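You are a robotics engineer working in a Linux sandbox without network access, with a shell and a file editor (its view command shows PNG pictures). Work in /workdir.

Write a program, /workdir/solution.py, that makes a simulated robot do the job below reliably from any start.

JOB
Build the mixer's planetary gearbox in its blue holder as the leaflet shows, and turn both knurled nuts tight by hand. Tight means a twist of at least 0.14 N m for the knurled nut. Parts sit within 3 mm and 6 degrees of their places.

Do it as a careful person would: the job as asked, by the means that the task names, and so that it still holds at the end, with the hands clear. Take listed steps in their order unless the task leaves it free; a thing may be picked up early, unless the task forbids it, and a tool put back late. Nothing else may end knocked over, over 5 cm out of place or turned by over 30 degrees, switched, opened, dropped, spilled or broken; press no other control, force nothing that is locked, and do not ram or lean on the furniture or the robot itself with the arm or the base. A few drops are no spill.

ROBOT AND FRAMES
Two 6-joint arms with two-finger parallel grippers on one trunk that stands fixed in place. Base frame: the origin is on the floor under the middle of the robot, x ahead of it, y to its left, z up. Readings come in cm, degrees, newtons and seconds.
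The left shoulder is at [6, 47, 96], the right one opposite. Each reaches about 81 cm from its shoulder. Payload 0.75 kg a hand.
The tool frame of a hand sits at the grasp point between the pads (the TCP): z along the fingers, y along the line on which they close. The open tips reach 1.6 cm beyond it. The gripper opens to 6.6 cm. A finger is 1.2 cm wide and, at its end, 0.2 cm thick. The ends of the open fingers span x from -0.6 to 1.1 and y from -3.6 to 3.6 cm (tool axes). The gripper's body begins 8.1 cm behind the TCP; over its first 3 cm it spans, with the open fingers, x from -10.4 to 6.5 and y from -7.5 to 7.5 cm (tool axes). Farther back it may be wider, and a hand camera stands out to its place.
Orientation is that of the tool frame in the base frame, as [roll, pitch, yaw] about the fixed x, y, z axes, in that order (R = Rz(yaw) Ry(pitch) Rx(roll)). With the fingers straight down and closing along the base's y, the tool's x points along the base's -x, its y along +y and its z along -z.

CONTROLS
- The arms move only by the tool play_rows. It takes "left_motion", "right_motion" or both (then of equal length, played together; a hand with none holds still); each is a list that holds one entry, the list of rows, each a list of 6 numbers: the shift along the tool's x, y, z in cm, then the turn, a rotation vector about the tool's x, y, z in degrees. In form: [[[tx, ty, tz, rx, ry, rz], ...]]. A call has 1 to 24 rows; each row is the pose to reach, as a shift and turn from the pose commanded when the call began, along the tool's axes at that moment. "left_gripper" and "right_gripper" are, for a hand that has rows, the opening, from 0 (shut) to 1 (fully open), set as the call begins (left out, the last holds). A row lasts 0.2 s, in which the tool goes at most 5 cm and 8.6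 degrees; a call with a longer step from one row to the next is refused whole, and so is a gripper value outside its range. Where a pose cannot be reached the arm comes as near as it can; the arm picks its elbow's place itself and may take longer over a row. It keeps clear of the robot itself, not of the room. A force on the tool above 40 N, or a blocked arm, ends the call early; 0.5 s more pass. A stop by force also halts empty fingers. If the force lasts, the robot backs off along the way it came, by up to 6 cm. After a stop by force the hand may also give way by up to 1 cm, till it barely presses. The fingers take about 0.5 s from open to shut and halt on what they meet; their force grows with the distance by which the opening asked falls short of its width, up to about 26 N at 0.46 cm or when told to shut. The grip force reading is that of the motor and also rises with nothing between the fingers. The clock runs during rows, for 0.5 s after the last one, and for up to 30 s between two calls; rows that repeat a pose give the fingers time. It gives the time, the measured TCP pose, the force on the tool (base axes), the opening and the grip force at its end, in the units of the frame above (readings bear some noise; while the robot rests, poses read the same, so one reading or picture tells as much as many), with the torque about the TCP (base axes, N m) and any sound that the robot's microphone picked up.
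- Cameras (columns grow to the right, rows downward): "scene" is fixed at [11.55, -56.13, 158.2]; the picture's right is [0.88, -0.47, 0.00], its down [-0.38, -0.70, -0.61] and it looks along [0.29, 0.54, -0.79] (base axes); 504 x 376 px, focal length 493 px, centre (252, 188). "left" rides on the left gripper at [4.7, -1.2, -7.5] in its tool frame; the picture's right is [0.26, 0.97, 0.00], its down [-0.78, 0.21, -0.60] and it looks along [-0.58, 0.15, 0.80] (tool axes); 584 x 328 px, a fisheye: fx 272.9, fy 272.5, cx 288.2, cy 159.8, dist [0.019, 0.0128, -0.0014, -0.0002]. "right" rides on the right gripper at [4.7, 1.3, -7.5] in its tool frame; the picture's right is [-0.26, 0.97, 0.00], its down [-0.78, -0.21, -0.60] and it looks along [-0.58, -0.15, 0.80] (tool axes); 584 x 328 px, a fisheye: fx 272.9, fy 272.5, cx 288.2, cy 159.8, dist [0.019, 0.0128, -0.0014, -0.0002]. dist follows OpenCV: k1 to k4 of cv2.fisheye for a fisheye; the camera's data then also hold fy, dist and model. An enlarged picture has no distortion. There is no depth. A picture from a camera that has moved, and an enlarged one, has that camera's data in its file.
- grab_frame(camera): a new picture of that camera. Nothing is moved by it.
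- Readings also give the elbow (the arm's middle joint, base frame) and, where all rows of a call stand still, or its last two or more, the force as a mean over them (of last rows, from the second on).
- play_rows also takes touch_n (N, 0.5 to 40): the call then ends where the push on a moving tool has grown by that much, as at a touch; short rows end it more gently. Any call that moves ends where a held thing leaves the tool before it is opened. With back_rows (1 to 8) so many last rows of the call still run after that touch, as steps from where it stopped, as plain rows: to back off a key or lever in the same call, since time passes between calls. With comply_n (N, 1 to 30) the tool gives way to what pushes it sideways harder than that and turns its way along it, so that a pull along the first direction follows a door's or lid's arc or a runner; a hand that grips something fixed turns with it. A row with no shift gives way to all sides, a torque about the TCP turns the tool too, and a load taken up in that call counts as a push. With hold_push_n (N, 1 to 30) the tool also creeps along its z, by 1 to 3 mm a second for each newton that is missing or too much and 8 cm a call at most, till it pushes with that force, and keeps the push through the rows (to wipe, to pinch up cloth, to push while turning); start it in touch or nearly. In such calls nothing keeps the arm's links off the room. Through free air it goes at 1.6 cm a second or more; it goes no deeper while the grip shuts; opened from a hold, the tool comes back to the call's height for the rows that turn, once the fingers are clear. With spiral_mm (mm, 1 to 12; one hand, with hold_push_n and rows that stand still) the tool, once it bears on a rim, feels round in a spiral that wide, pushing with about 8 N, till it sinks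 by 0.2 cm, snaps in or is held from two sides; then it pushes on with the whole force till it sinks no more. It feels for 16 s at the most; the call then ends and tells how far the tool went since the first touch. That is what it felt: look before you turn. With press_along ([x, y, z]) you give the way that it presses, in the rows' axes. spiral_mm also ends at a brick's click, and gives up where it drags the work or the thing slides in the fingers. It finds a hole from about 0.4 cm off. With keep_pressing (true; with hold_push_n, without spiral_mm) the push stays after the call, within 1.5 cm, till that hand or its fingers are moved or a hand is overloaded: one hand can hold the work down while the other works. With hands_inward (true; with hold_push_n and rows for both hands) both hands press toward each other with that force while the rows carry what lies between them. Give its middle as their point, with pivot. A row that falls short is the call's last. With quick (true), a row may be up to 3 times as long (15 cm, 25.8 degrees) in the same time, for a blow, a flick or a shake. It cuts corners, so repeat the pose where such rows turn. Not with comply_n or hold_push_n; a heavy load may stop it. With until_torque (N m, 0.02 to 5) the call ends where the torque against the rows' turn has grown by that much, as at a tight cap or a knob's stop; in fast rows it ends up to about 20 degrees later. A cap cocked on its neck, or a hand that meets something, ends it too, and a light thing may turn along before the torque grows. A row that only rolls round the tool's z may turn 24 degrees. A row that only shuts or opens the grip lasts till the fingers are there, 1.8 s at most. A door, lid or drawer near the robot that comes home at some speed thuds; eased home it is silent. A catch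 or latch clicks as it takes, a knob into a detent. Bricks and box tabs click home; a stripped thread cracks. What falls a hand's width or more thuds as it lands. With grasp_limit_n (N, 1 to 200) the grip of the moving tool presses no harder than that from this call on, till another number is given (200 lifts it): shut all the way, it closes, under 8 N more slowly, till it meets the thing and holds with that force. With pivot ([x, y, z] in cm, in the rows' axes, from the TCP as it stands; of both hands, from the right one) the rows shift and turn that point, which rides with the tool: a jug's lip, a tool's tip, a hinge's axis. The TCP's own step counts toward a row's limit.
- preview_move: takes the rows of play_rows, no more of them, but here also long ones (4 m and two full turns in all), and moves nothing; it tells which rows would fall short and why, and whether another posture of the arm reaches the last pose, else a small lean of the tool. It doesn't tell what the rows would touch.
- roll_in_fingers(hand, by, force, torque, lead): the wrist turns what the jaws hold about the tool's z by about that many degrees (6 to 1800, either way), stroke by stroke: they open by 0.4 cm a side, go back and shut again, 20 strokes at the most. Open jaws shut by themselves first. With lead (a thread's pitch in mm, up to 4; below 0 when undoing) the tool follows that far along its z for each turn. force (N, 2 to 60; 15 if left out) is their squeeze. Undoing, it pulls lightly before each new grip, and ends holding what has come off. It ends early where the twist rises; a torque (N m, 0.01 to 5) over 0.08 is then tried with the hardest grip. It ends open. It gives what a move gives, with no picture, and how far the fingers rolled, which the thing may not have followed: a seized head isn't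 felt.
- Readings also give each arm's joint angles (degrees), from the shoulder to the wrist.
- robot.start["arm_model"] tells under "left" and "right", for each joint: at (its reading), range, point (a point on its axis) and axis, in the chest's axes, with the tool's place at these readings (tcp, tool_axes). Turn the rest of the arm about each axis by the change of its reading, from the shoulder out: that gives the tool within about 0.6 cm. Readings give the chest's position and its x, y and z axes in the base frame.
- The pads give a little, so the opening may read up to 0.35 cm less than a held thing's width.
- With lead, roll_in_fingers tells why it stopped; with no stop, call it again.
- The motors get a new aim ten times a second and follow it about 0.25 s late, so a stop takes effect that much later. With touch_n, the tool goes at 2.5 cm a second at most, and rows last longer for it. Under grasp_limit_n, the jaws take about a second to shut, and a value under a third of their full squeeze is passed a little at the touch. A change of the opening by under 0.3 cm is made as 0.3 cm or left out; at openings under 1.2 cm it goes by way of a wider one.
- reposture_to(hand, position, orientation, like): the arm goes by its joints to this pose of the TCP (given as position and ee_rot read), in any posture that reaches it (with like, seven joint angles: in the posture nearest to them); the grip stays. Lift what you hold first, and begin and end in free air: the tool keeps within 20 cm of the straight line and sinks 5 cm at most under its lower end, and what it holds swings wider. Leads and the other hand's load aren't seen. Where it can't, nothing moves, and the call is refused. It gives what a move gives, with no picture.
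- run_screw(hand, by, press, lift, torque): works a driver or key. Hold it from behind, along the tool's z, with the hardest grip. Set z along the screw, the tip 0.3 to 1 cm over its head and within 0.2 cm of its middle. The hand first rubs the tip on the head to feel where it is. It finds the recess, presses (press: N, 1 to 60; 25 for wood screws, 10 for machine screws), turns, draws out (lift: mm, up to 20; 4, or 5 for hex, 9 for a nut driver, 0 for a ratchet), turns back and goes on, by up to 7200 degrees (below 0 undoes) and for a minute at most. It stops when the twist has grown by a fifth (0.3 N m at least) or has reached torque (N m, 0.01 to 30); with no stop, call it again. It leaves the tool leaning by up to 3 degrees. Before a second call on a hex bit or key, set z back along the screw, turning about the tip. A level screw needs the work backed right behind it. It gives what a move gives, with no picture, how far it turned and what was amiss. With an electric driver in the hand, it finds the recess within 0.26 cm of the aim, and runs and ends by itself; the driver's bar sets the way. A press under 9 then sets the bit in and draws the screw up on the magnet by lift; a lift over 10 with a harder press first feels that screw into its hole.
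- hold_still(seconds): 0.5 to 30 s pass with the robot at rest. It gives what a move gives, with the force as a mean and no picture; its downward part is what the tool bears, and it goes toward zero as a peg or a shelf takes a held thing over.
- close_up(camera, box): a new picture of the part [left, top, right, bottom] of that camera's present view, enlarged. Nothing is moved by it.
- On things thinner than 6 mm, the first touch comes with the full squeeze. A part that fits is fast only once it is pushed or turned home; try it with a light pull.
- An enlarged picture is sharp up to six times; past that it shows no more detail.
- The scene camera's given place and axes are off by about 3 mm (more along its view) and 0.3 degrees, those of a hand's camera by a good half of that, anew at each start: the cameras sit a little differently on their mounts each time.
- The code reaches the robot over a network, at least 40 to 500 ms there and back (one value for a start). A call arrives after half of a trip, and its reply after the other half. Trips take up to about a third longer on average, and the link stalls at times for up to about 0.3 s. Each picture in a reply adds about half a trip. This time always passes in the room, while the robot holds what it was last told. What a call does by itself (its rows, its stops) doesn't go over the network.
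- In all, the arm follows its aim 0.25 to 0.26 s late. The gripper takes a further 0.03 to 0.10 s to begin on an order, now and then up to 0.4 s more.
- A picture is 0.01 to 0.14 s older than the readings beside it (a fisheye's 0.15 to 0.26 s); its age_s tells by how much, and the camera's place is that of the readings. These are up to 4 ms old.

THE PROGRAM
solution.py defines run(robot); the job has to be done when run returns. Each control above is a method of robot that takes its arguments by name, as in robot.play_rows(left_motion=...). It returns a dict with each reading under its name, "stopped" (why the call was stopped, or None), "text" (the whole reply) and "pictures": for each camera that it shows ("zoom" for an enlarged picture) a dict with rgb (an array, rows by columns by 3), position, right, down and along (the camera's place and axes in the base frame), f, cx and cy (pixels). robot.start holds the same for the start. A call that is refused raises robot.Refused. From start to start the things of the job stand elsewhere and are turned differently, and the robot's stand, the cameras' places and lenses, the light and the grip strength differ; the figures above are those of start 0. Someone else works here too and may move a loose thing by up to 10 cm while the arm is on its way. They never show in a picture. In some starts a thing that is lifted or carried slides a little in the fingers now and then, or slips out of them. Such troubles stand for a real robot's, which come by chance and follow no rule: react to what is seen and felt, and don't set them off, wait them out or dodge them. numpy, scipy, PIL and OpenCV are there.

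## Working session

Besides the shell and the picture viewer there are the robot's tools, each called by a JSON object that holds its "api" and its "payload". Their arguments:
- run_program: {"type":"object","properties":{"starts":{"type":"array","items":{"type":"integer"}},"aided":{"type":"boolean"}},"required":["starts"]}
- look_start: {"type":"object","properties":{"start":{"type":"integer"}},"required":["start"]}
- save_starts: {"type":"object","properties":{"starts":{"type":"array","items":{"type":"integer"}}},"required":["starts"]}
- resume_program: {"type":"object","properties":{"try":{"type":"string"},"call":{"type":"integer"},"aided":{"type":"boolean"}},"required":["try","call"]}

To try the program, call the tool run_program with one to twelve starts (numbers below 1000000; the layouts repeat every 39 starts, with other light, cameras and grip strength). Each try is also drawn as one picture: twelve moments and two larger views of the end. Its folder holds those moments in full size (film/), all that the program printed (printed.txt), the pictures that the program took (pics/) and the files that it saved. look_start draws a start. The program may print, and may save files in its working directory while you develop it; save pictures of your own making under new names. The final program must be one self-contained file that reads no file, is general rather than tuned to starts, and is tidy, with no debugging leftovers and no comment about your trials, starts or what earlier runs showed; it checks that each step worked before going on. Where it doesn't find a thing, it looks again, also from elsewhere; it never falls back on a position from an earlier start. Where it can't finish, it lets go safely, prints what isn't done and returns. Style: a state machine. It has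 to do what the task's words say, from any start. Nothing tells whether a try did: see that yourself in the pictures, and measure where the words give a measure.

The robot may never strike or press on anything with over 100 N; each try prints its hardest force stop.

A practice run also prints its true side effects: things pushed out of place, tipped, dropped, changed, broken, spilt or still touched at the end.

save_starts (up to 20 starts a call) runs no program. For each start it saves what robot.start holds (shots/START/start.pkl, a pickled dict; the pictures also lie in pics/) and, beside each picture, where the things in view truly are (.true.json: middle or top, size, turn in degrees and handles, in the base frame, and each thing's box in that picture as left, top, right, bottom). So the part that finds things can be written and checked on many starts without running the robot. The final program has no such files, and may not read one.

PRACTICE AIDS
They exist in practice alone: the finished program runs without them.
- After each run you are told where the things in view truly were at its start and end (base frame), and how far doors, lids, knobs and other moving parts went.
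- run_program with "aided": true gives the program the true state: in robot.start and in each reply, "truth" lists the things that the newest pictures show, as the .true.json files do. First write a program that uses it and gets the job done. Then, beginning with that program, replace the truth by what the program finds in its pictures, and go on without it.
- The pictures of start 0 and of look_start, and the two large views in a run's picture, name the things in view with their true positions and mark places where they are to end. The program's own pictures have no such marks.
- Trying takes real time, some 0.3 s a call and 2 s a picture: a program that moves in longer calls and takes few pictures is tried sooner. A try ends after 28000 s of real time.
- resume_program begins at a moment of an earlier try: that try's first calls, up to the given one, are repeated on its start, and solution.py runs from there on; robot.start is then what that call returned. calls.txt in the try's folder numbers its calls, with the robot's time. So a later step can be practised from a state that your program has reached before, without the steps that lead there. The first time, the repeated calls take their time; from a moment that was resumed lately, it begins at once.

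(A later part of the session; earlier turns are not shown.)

View /workdir/v/b.png

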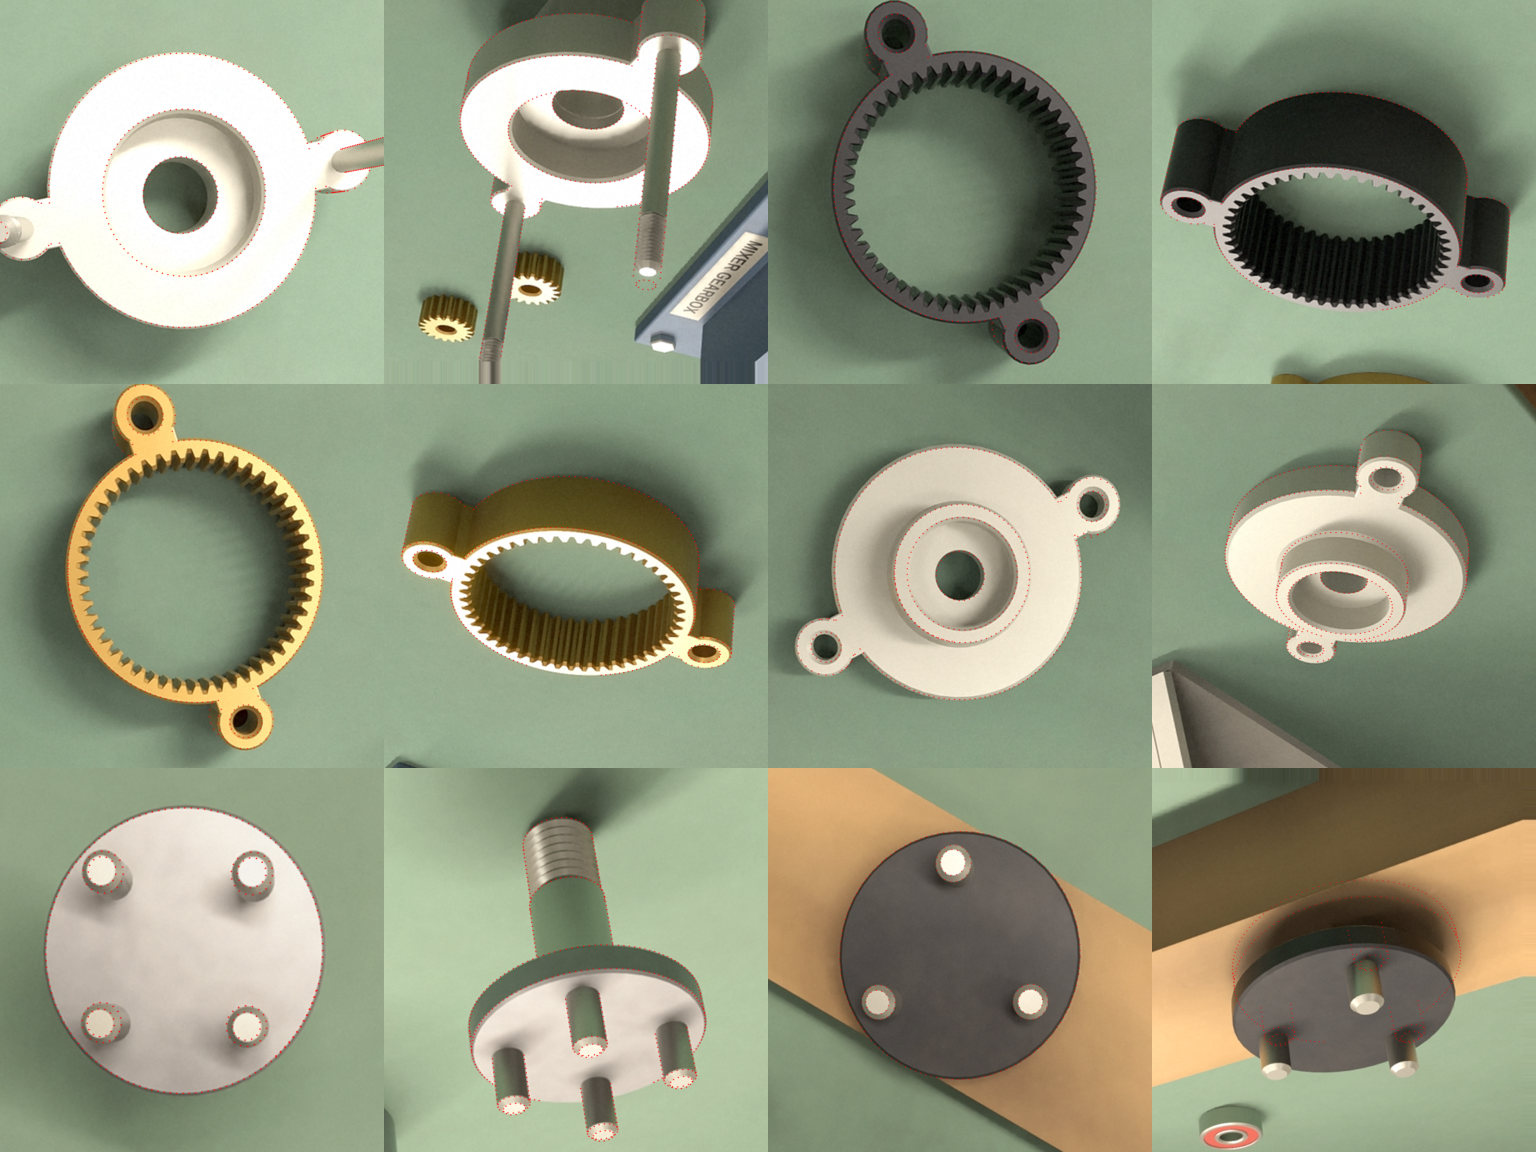

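View /workdir/v/a.png

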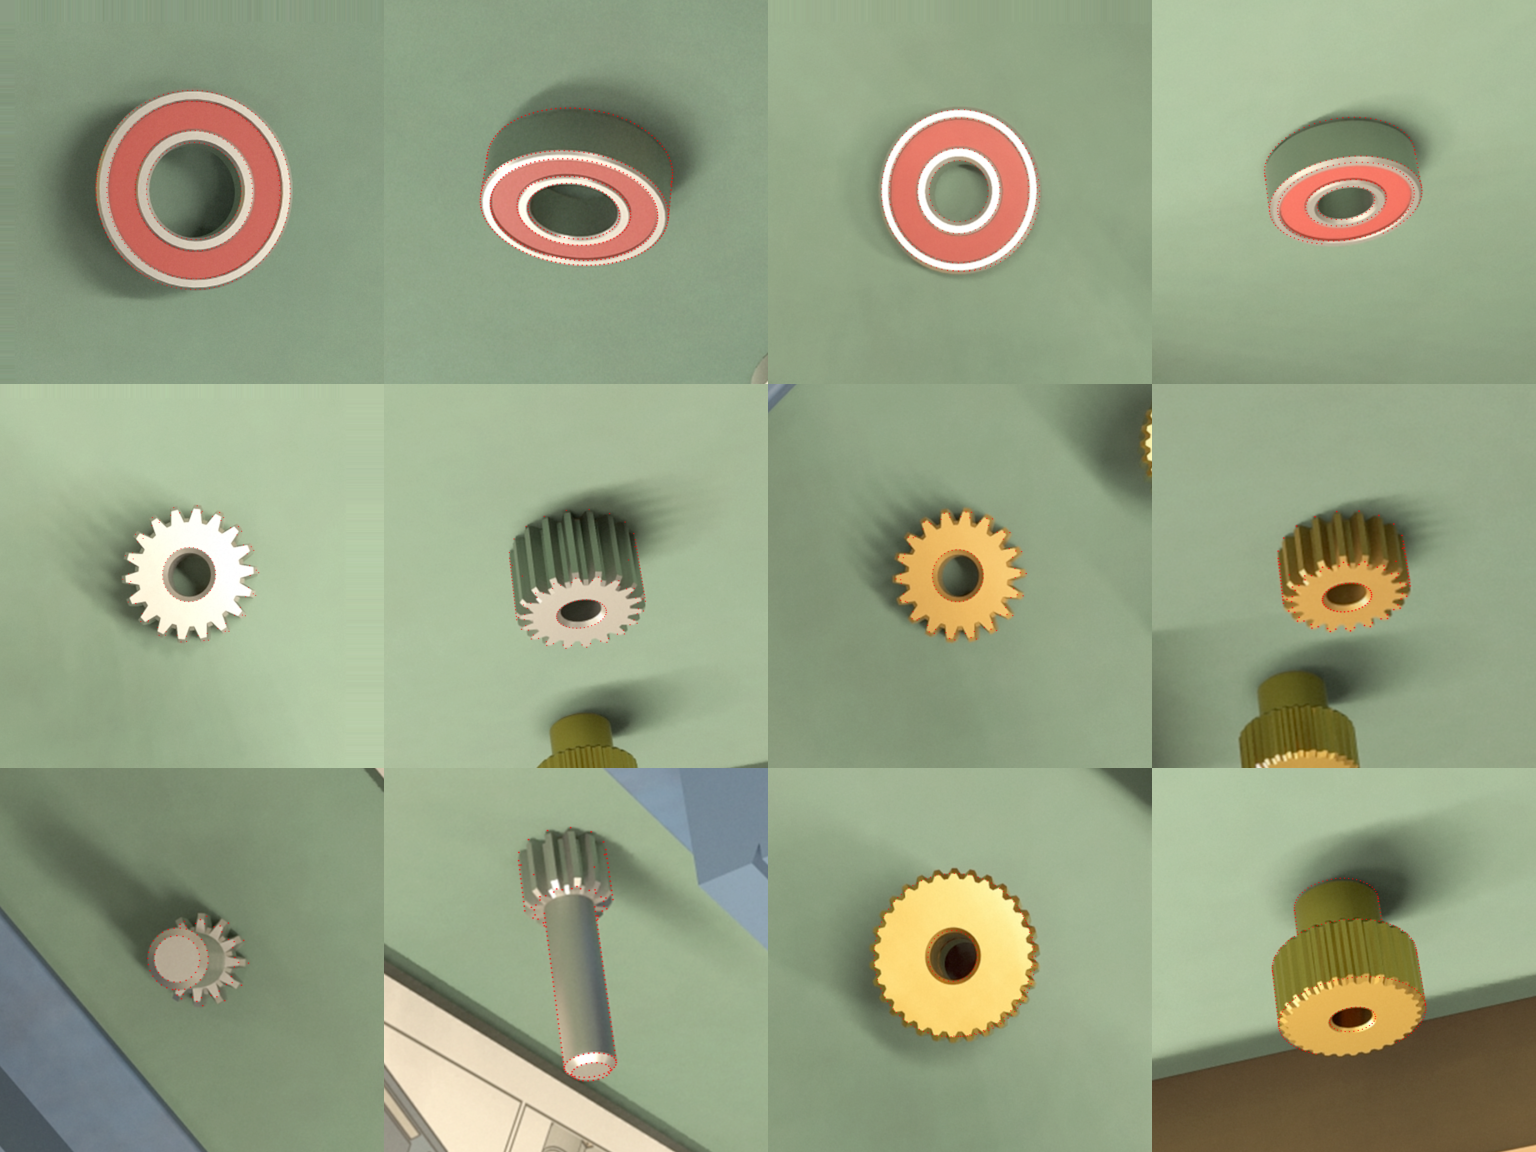

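```bash
cd /workdir; ls; ls src dev runs; wc -l src/* dev/*; cat src/a_geom.py src/b_shape.py
```

```text
dev
pics
runs
shots
solution.py
src
start0
tile.py
v
dev:
base.py
e1.py
e2.py
e3.py
e4.py
e5.py
lib.py
off.py

runs:
002_start1
003_start0
004_start0
005_start1
006_start1
007_start1
008_start1
009_start1
010_start1

src:
a_geom.py
b_shape.py
c_view.py
d_parts.py
   79 src/a_geom.py
  103 src/b_shape.py
  190 src/c_view.py
   26 src/d_parts.py
  154 dev/base.py
   22 dev/e1.py
   21 dev/e2.py
   23 dev/e3.py
   26 dev/e4.py
   54 dev/e5.py
   37 dev/lib.py
   34 dev/off.py
  769 total
import enum
import itertools
from dataclasses import dataclass, field

import cv2
import numpy as np
from scipy.spatial import ConvexHull
from scipy.spatial.transform import Rotation

# ----------------------------------------------------------------------------------------------
# Frames. Lengths are in cm, angles in degrees, poses are 4 x 4 matrices.
# ----------------------------------------------------------------------------------------------

RAD = np.pi / 180
UP = np.array([0.0, 0.0, 1.0])


def turn(vector):
    return cv2.Rodrigues(np.asarray(vector, float) * RAD)[0]


def turn_of(matrix):
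    return Rotation.from_matrix(matrix).as_rotvec(degrees=True)


def pose(position=(0, 0, 0), rotation=None, yaw=0.0):
    result = np.eye(4)
    result[:3, :3] = turn(UP * yaw) if rotation is None else rotation
    result[:3, 3] = position
    return result


def inverse(frame):
    return pose(-frame[:3, :3].T @ frame[:3, 3], frame[:3, :3].T)


def carry(frame, points):
    return np.asarray(points, float) @ frame[:3, :3].T + frame[:3, 3]


def nudge(step, pivot):
    """The motion that turns by step[3:] about the pivot and shifts by step[:3]."""
    rotation = turn(step[3:])
    return pose(pivot - rotation @ pivot + step[:3], rotation)


def shifted(frame, shift):
    return pose(frame[:3, 3] + shift, frame[:3, :3])


def gap(target, frame):
    """Shift and turn, in base axes, that lead from a frame to the target."""
    return np.r_[target[:3, 3] - frame[:3, 3], turn_of(target[:3, :3] @ frame[:3, :3].T)]


def yaw_of(frame):
    return np.arctan2(frame[1, 0] - frame[0, 1], frame[0, 0] + frame[1, 1]) / RAD


def tilt_of(frame):
    return np.arccos(np.clip(frame[2, 2], -1, 1)) / RAD


def wrap(angle, period=360.0):
    return (angle + period / 2) % period - period / 2


def heading(angle):
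    return np.stack([np.cos(angle * RAD), np.sin(angle * RAD), np.zeros_like(angle)], -1)


def length(vector):
    return np.linalg.norm(vector, axis=-1)


def unit(vector):
    return vector / (length(vector)[..., None] + 1e-12)


# ----------------------------------------------------------------------------------------------
# Shapes: edges to look for, and solids that hide them or stand in the way.
# ----------------------------------------------------------------------------------------------


class Shape:
    def __init__(self, spacing=0.12):
        self.spacing = spacing
        self.points = np.zeros((0, 3))
        self.tangents = np.zeros((0, 3))
        self.barrels = []
        self.tubes = []
        self.hulls = []

    def add(self, points, tangents):
        self.points = np.vstack([self.points, points])
        self.tangents = np.vstack([self.tangents, np.broadcast_to(tangents, np.shape(points))])
        return self

    def line(self, start, end):
        start, end = np.array(start, float), np.array(end, float)
        count = max(1, round(length(end - start) / self.spacing))
        along = (np.arange(count)[:, None] + 0.5) / count
        return self.add(start + along * (end - start), unit(end - start))

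    def outline(self, corners, z):
        for start, end in zip(corners, np.roll(corners, 1, axis=0)):
            self.line([*start[:2], z], [*end[:2], z])
        return self

    def circle(self, radius, z, at=(0, 0), angles=None):
        if angles is None:
            count = max(12, round(2 * np.pi * radius / self.spacing))
            angles = (np.arange(count) + 0.5) * 360 / count
        return self.add(heading(angles) * radius + [*at, z], heading(angles + 90))

    def barrel(self, radius, low, high, at=(0, 0)):
        """The two sides of an upright cylinder, wherever it is seen from."""
        count = max(2, round((high - low) / self.spacing))
        heights = low + (np.arange(count) + 0.5) / count * (high - low)
        self.barrels.append((np.array([*at, 0.0]), radius, heights))
        return self

    def tube(self, radius, low, high, bore=0.0, at=(0, 0)):
        self.tubes.append((*at, radius, bore, low, high))
        return self

    def hull(self, corners):
        self.hulls.append(np.unique(ConvexHull(corners).equations.round(6), axis=0))
        return self

    def box(self, xs, ys, zs):
        return self.hull(np.array(list(itertools.product(xs, ys, zs)), float))

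    def edges(self, eye):
        """Edge points and their directions, for an eye given in the shape's frame."""
        points, tangents = [self.points], [self.tangents]
        for centre, radius, heights in self.barrels:
            towards = eye[:2] - centre[:2]
            if length(towards) > radius + 0.5:
                middle = np.arctan2(towards[1], towards[0]) / RAD
                half = np.arccos(radius / length(towards)) / RAD
                for side in (middle - half, middle + half):
                    points.append(centre + heading(side) * radius + heights[:, None] * UP)
                    tangents.append(np.tile(UP, (len(heights), 1)))
        return np.vstack(points), np.vstack(tangents)

    def hides(self, points, eye, grow):
        """Which points, in the shape's frame, lie behind its solids grown by so much."""
        rays = eye - points
        rays[np.abs(rays) < 1e-9] = 1e-9
        hidden = np.zeros(len(points), bool)
        for x, y, radius, bore, low, high in self.tubes:
            ends = (np.array([[low - grow], [high + grow]]) - points[:, 2]) / rays[:, 2]
            first, last = np.maximum(ends.min(0), 0), np.minimum(ends.max(0), 1)
            start, slope = points[:, :2] - (x, y), rays[:, :2]
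            nearest = np.clip(-(start * slope).sum(1) / (slope ** 2).sum(1), first, last)
            least, at_first, at_last = (
                length(start + slope * t[:, None]) for t in (nearest, first, last))
            hidden |= ((first < last) & (least < radius + grow)
                       & (np.maximum(at_first, at_last) > bore - grow * (bore > 0)))
        for planes in self.hulls:
            rate = rays @ planes[:, :3].T + 1e-12
            cross = (grow - planes[:, 3] - points @ planes[:, :3].T) / rate
            first = np.where(rate < 0, cross, 0).max(1, initial=0)
            last = np.where(rate > 0, cross, 1).min(1, initial=1)
            hidden |= first < last
        return hidden

    def distance(self, points):
        """About how far points, in the shape's frame, are from its solids."""
        nearest = np.full(len(points), 99.0)
        for x, y, radius, bore, low, high in self.tubes:
            out = length(points[:, :2] - (x, y))
            across = np.maximum(out - radius, bore - out) if bore else out - radius
            upright = np.maximum(low - points[:, 2], points[:, 2] - high)
            outside = np.hypot(np.maximum(across, 0), np.maximum(upright, 0))
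            nearest = np.minimum(nearest, outside + np.minimum(np.maximum(across, upright), 0))
        for planes in self.hulls:
            nearest = np.minimum(nearest, (points @ planes[:, :3].T + planes[:, 3]).max(1))
        return nearest
```

```bash
cd /workdir; cat src/c_view.py src/d_parts.py; cat /tmp/p.py
```

```text
# ----------------------------------------------------------------------------------------------
# Pictures, and fitting shapes to their edges.
# ----------------------------------------------------------------------------------------------


def camera_frame(picture):
    axes = np.stack([picture["right"], picture["down"], picture["along"]], 1)
    return pose(picture["position"], Rotation.from_matrix(axes).as_matrix())


class View:
    """A picture with its lens and the camera's best known pose."""

    def __init__(self, picture, frame=None):
        self.rgb = np.asarray(picture["rgb"])
        self.frame = camera_frame(picture) if frame is None else frame
        self.focal = np.array([picture["f"], picture.get("fy", picture["f"])])
        self.centre = np.array([picture["cx"], picture["cy"]]) - 0.5
        self.fisheye = picture["dist"] if picture.get("model") == "fisheye" else None
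        self.size = np.array(self.rgb.shape[1::-1])
        self.blockers = []
        self.smooth = cv2.GaussianBlur(self.rgb.astype(np.float32), (0, 0), 0.8)

    @property
    def eye(self):
        return self.frame[:3, 3]

    def project(self, points):
        local = (np.asarray(points, float) - self.eye) @ self.frame[:3, :3]
        if self.fisheye is None:
            return local[..., :2] / np.maximum(local[..., 2:], 1e-3) * self.focal + self.centre
        out = length(local[..., :2])[..., None] + 1e-9
        angle = np.arctan2(out, local[..., 2:])
        bent = angle * np.polyval([*self.fisheye[::-1], 1], angle ** 2)
        return local[..., :2] / out * bent * self.focal + self.centre

    def rays(self, pixels):
        flat = (np.asarray(pixels, float) - self.centre) / self.focal
        if self.fisheye is not None:
            bent = angle = length(flat)[..., None] + 1e-9
            for _ in range(6):
                angle = bent / np.polyval([*self.fisheye[::-1], 1], angle ** 2)
            flat = flat / bent * np.tan(np.minimum(angle, 1.5))
        return unit(np.concatenate([flat, np.ones_like(flat[..., :1])], -1)) @ self.frame[:3, :3].T

    def on_level(self, pixels, z):
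        rays = self.rays(pixels)
        return self.eye + rays * ((z - self.eye[2]) / np.minimum(rays[..., 2:], -1e-3))

    def inside(self, pixels, margin=0):
        return ((pixels >= margin) & (pixels <= self.size - 1 - margin)).all(-1)

    def scale(self, point):
        """Pixels to the cm at a point."""
        across = unit(np.cross(point - self.eye, self.frame[:3, 1]))
        return length(self.project(point + 0.1 * across) - self.project(point)) * 10

    def sample(self, pixels, image=None):
        pixels = np.asarray(pixels, np.float32)
        return cv2.remap(self.smooth if image is None else image, pixels[..., 0], pixels[..., 1],
                         cv2.INTER_LINEAR, borderMode=cv2.BORDER_REPLICATE)

    def sees(self, points, others=()):
        """Which points are in the picture and behind nothing."""
        seen = self.inside(self.project(points), 3)
        for shape, frame, grow in [*others, *self.blockers]:
            back = inverse(frame)
            seen[seen] = ~shape.hides(carry(back, points[seen]), carry(back, self.eye), grow)
        return seen

    def edges(self, bodies, others=()):
        """Points of the bodies' visible edges, their pixels, and the edges' normals there."""
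        points, tangents = [], []
        for shape, frame in bodies:
            local, along = shape.edges(carry(inverse(frame), self.eye))
            points.append(carry(frame, local))
            tangents.append(along @ frame[:3, :3].T)
        points, tangents = np.vstack(points), np.vstack(tangents)
        seen = self.sees(points, [(*body, -0.012) for body in bodies] + list(others))
        seen &= np.abs((unit(points - self.eye) * tangents).sum(1)) < 0.97
        points, tangents = points[seen], tangents[seen]
        pixels = self.project(points)
        along = unit(self.project(points + 0.01 * tangents) - pixels)
        return points, pixels, along[:, ::-1] * (1, -1)

    def steps_across(self, pixels, normals, reach):
        """Where the colour steps along each normal within so many pixels, and how clearly."""
        offsets = np.arange(-reach - 2.0, reach + 2.5)
        sideways = normals[:, ::-1] * (1, -1)
        middle = pixels[:, None] + normals[:, None] * offsets[:, None]
        left, centre, right = (self.sample(middle + k * sideways[:, None]) for k in (-1.5, 0, 1.5))
        profile = (left + centre + right) / 3
        slope = length(profile[:, 2:] - profile[:, :-2]) / 2
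        drift = length(right - left)[:, 2:-2] / 3
        before, here, after = slope[:, :-2], slope[:, 1:-1], slope[:, 2:]
        peak = (here > before) & (here >= after) & self.inside(middle[:, 2:-2], 2)
        place = offsets[2:-2] + 0.5 * (before - after) / np.minimum(before - 2 * here + after, -1e-6)
        clarity = here ** 2 / (here ** 2 + 25 + 4 * drift ** 2)
        return np.where(peak, place, 0), np.where(peak, clarity, 0)

    def best_shift(self, bodies, reach, others=(), grain=0.06):
        """The shift in pixels, within reach (cm), that lays the bodies' edges on the picture's."""
        points, pixels, normals = self.edges(bodies, others)
        if len(points) < 8:
            return np.zeros(2), 0.0
        scale = self.scale(points.mean(0))
        shrink = max(1.0, grain * scale)
        span = int(np.ceil(reach * scale / shrink))
        small = cv2.resize(cv2.GaussianBlur(self.smooth, (0, 0), 0.6 * shrink), None,
                           fx=1 / shrink, fy=1 / shrink, interpolation=cv2.INTER_LINEAR)
        across, down = (cv2.Sobel(small, cv2.CV_32F, 1 - k, k) / 8 for k in (0, 1))
        xx, yy, xy = (across ** 2).sum(2), (down ** 2).sum(2), (across * down).sum(2)
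        field = np.stack([xx - yy, 2 * xy]) / (xx + yy + 20)
        field = np.pad(field, ((0, 0), (span + 1, span + 1), (span + 1, span + 1)))
        cells = np.round((pixels + 0.5) / shrink + 0.5).astype(int)
        cells = np.clip(cells, 0, np.array(small.shape[1::-1]) + 1)
        doubled = np.stack([normals[:, 0] ** 2 - normals[:, 1] ** 2, 2 * normals.prod(1)], 1)
        score = np.zeros((2 * span + 1,) * 2, np.float32)
        for (x, y), (a, b) in zip(cells, doubled.astype(np.float32)):
            window = field[:, y:y + 2 * span + 1, x:x + 2 * span + 1]
            score += a * window[0] + b * window[1]
        y, x = np.unravel_index(score.argmax(), score.shape)
        return (np.array([x, y]) - span) * shrink, float(score.max() / len(cells))


@dataclass
class Fit:
    motion: np.ndarray
    spread: np.ndarray
    match: float
    count: int


def spread_of(shift, angle):
    """Covariance of a pose from its standard deviations of shift and of turn."""
    return np.diag(np.r_[np.broadcast_to(shift, 3), np.broadcast_to(angle, 3)] ** 2 + 1e-10)


def pixel_rates(view, points, pivot):
    """How the points' pixels follow a nudge about the pivot."""
    pixels = view.project(points)
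    by_shift = np.stack([view.project(points + 0.01 * axis) - pixels for axis in np.eye(3)], 2) * 100
    by_turn = np.cross((points - pivot)[:, None], by_shift) * RAD
    return np.concatenate([by_shift, by_turn], 2)


def fit(views, bodies, pivot, spread, others=(), search=0.0, reach=0.2, grain=0.06):
    """Move the bodies as one, within the given spread, till their edges lie on the pictures'."""
    stiffness = np.linalg.inv(spread)
    step = np.zeros(6)

    def moved():
        return [(shape, nudge(step, pivot) @ frame) for shape, frame in bodies]

    if search:
        shift, _ = views[0].best_shift(bodies, search, others, grain)
        points = views[0].edges(bodies, others)[0]
        if len(points):
            rates = pixel_rates(views[0], points, pivot).reshape(-1, 6)
            weight = 10 / len(points)
            step = np.linalg.solve(weight * rates.T @ rates + stiffness,
                                   weight * rates.T @ np.tile(shift, len(points)))
    information, matches = stiffness, np.zeros(0)
    for width in (reach, reach / 2, reach / 4):
        found = []
        for view in views:
            points, pixels, normals = view.edges(moved(), others)
            if len(points) >= 6:
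                window = max(3, int(round(width * view.scale(points.mean(0)))))
                rates = np.einsum("nk,nkj->nj", normals, pixel_rates(view, points, pivot + step[:3]))
                found.append((rates, window, *view.steps_across(pixels, normals, window)))
        change = np.zeros(6)
        for share in (0.5, 0.5, 0.35, 0.35, 0.25, 0.25, 0.2):
            information, pull, matches = stiffness.copy(), -stiffness @ (step + change), [np.zeros(0)]
            for rates, window, places, clarity in found:
                blur = max(0.8, share * window)
                misses = places - (rates @ change)[:, None]
                likely = clarity * np.exp(-0.5 * (misses / blur) ** 2)
                likely /= likely.sum(1, keepdims=True) + 0.2
                trust = 1 / (4 * blur ** 2)
                information += trust * (rates.T * likely.sum(1)) @ rates
                pull += trust * rates.T @ (likely * misses).sum(1)
                matches.append((clarity * (np.abs(misses) < 1.5)).max(1))
            change += np.linalg.solve(information, pull)
            matches = np.concatenate(matches)
        step = np.r_[step[:3] + change[:3], turn_of(turn(change[3:]) @ turn(step[3:]))]
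    match = float(matches.mean()) if len(matches) else 0.0
    return Fit(nudge(step, pivot), np.linalg.inv(information), match, len(matches))


# ----------------------------------------------------------------------------------------------
# The holder and the parts. Each frame lies on the axis, at the bottom; ears lie along its y.
# ----------------------------------------------------------------------------------------------


def rectangle(x, y):
    return np.array([[x, y], [-x, y], [-x, -y], [x, -y]])


def holder_shape():
    shape = Shape(0.2).box((-4.2, 4.2), (-5.5, 5.5), (0, 0.6)).outline(rectangle(4.17, 5.46), 0.58)
    shape.outline(rectangle(2.65, 3.1), 3.6).outline(rectangle(2.65, 3.1), 0.6)
    shape.outline(rectangle(0.5, 2.8) - (3.45, 0), 0.65).circle(1.0, 2.36)
    for side in (-1, 1):
        shape.box((side * 1.9, side * 2.65), (-3.1, 3.1), (0, 3.6))
        shape.box((-2.65, 2.65), (side * 2.35, side * 3.1), (0, 3.6))
        shape.line((side * 1.9, -3.1, 3.6), (side * 1.9, 3.1, 3.6))
        shape.line((-1.7, side * 2.35, 3.6), (1.7, side * 2.35, 3.6))
    for corner, bolt in zip(rectangle(2.65, 3.1), rectangle(3.4, 4.7)):
        shape.line((*corner, 0.6), (*corner, 3.6))
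        shape.outline(heading(np.arange(6) * 60.0)[:, :2] * 0.425 + bolt, 0.9)
        shape.tube(0.37, 0, 0.9, at=bolt)
    return shape


HOLDER = holder_shape()
exec(open('/workdir/dev/lib.py').read())
D=loadlog('runs/010_start1'); L=D['log']
print([(l['tag'],l['r']['stopped']) for l in L if l['r']['stopped']])
def teeth(s,n,rt,rr,z,wt=.07,wr=.2):
    for a in np.arange(n)*360/n:
        u,v=heading(a),heading(a+90)
        for k in(-1,1): s.add([(u*rt+v*k*wt/2+u*rr+v*k*wr/2)/2+[0,0,z]],unit(u*(rt-rr)+v*k*(wt-wr)/2))
        s.add([u*rt+[0,0,z]],v)
def ears(s,p,lo,hi,hole=True):
    for k in(-1,1):
        at=(0,k*p['ey']); s.tube(p['er'],lo,hi,p['eh']-.08 if hole else 0,at).barrel(p['er'],lo,hi,at).box((-.35,.35),(k*2.7,k*3.1),(lo,hi))
        a=np.arange(-135,136,15.)+90*k
        s.circle(p['er'],hi-.02,at,a).circle(p['er'],lo+.02,at,a)
        if hole: s.circle(p['eh'],hi,at)
def drum(s,r,lo,hi,bore=0): return s.tube(r,lo,hi,bore).barrel(r,lo,hi).circle(r,hi-.02).circle(r,lo+.02)
def gh(p):
    s=Shape(); drum(s,p['R'],p['z1'],p['z2'],1.6); s.tube(2.,0,p['z1']); s.tube(1.7,p['z1'],p['zf'],p['hr']); s.circle(p['sr'],p['z2']).circle(p['hr'],p['zf']).circle(p['sr2'],p['zf'])
    ears(s,p,p['z1'],p['z2'],False)
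    for k in(-1,1): at=(0,k*p['ey']); s.tube(p['st'],p['z2'],p['zt'],0,at).barrel(p['st'],p['z2'],p['zt']-.1,at).circle(p['tr'],p['zt'],at)
    return s
def ring(p):
    s=Shape(); drum(s,p['R'],0,p['h'],p['ri']); ears(s,p,0,p['h']); return s
def gec(p):
    s=Shape(); drum(s,p['R'],0,p['h'],.5); ears(s,p,0,p['h']); s.tube(p['br'],p['h'],p['H'],1.1).barrel(p['br'],p['h'],p['H']).circle(p['br'],p['H']-.02).circle(p['br'],p['h']).circle(p['sr'],p['H']).circle(p['hr'],p['zf']); return s
def carrier(n):
  def f(p):
    s=Shape(.1); drum(s,p['R'],p['z1'],p['z2'])
    if n==4: s.tube(p['s1'],p['zs'],p['z1']).barrel(p['s1'],p['zs'],p['z1']).tube(p['s0'],0,p['zs']).barrel(p['s0'],.1,p['zs']).circle(p['s0'],.1).circle(p['s1'],p['zs'])
    for at in heading(np.arange(n)*360./n)[:,:2]*p['pc']:
        s.tube(p['pr'],p['z2'],p['zt']-.1,0,at).barrel(p['pr'],p['z2'],p['zt']-.1,at).circle(p['tr'],p['zt'],at).circle(p['pr'],p['zc'],at)
    return s
  return f
def bb(p): s=Shape(.08); drum(s,p['R'],0,p['h'],p['ri']); return s.circle(p['ri'],p['h']).circle(p['r1'],p['h']).circle(p['r2'],p['h'])
def pg(p):
    s=Shape(.06); s.tube(p['rr'],0,p['h'],.3); teeth(s,18,p['rt'],p['rr'],p['h']); s.circle(p['ri'],p['h']).barrel(p['rb'],0,p['h']); s.circle(p['rb'],0,angles=np.arange(18)*20.); return s
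def mp(p):
    s=Shape(.08); s.tube(p['rr'],0,p['h']); teeth(s,12,p['rt'],p['rr'],p['h']); s.barrel(p['rb'],0,p['h']).circle(p['rb'],0,angles=np.arange(12)*30.)
    return s.tube(p['sr'],p['h'],p['H']-.1).barrel(p['sr'],p['h'],p['H']-.1).circle(p['tr'],p['H']).circle(p['sr'],p['zc'])
def kn(p):
    s=Shape(.06); drum(s,p['R'],p['z1'],p['H'],.25); s.tube(p['cr'],0,p['z1']).barrel(p['cr'],0,p['z1']).circle(p['cr'],.02).circle(p['ri'],p['H']); return s
E_=dict(ey=3.45,er=.6,eh=.38)
M=dict(gh=(gh,dict(R=2.8,z1=1.3,z2=2.4,zf=1.5,hr=.85,sr=1.7,sr2=1.62,st=.25,zt=7.5,tr=.18,**E_),('R','zt','eh'),(35.1,2.9,74,-102+90)),
 tbrg=(ring,dict(R=2.8,h=2.,ri=2.35,**E_),('R','ri'),(32.6,23.1,74,-164+90)), sbrg=(ring,dict(R=2.8,h=1.4,ri=2.35,**E_),('R','ri'),(40.2,13.6,74,-173+90)),
 gec=(gec,dict(R=2.8,h=.8,H=1.6,br=1.5,sr=1.2,hr=.55,zf=.9,**E_),('R',),(53.7,24.8,74,125+90)),
 oc=(carrier(4),dict(R=2.15,z1=4.3,z2=4.8,s1=.75,s0=.7,zs=1.5,pc=1.5,pr=.3,tr=.2,zt=6.,zc=5.9),('pc','zt'),(37.1,-40.6,74,153)),
 bpc=(carrier(3),dict(R=2.15,z1=1.35,z2=1.7,pc=1.5,pr=.3,tr=.2,zt=2.6,zc=2.5),('pc','zt'),(48.2,-28.5,76,-90)),
 lbb=(bb,dict(R=1.6,h=.9,ri=.78,r1=.95,r2=1.43),('R',),(44.6,24.8,74,0)), sbb=(bb,dict(R=1.1,h=.7,ri=.43,r1=.58,r2=.97),('R',),(58,-35.4,74,0)),
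 spg=(pg,dict(rt=.97,rr=.78,h=1.2,ri=.38,rb=.95),('h','rr'),(40.9,-20.5,74,49)), bpg=(pg,dict(rt=.97,rr=.78,h=.9,ri=.38,rb=.95),('h','rr'),(43.7,-13.8,74,20)),
 mp=(mp,dict(rt=.68,rr=.48,rb=.66,h=1.,sr=.4,H=3.8,tr=.3,zc=3.7),('H','rr'),(51.2,-4.5,74,167)), kn=(kn,dict(R=1.,z1=.9,H=1.9,cr=.55,ri=.33),('H',),(42.4,-25,74,0)))
ims=[]
for n in sys.argv[1:]:
    b,par,fixed,(x,y,z,yaw)=M[n]; obs=[]
    for l in L:
        if (l['tag'] or '').startswith(n+'_') and l['tag'] not in('tbrg_0_35','mp_0_28','spg_0_35'):
            c=l['r']['pictures']['zoom']; v=View(c,camera_frame(l['cam']) if 'cam' in l else None); best=(0,)
            for xy in ([(x,y)] if n!='spg' else [(x,y),(36.7,-24.3)]):
              for dy in {'oc':(0,45),'bpc':(0,30,60,90),'spg':(0,5,10,15),'bpg':(0,5,10,15),'mp':(0,8,15,22)}.get(n,(0,)):
                T=pose([*xy,z],yaw=yaw+dy); f=fit([v],[(b(par),T)],T[:3,3],spread_of(.4,[.7,.7,3]),search=1.2,reach=.15,grain=.04)
                if f.match>best[0]: best=(f.match,f.motion@T)
            if best[0]>0: obs.append([v,best[1]])
    print(n,end=' ')
    par=shapefit(b,par,[k for k in par if k not in fixed],obs,spread_of(.5,[.3,.3,3]),8)
    print('   last z',[round(o[1][2,3],2) for o in obs],'yaw',[round(yaw_of(o[1])) for o in obs])
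    for v,T in obs[:1]+obs[2:3]: 
        u=v.project(carry(T,[0,0,par.get('zt',par.get('H',1))/2])); s=int(min(290,v.scale(T[:3,3])*(par.get('R',1.3)+1.7))); im=draw(v,[(b(par),T)],z=2)
        ims.append(cv2.resize(cv2.getRectSubPix(im,(4*s,4*s),tuple(map(float,u*2))),(384,384),interpolation=cv2.INTER_AREA))
wr('a.png',tile(ims,4))
```

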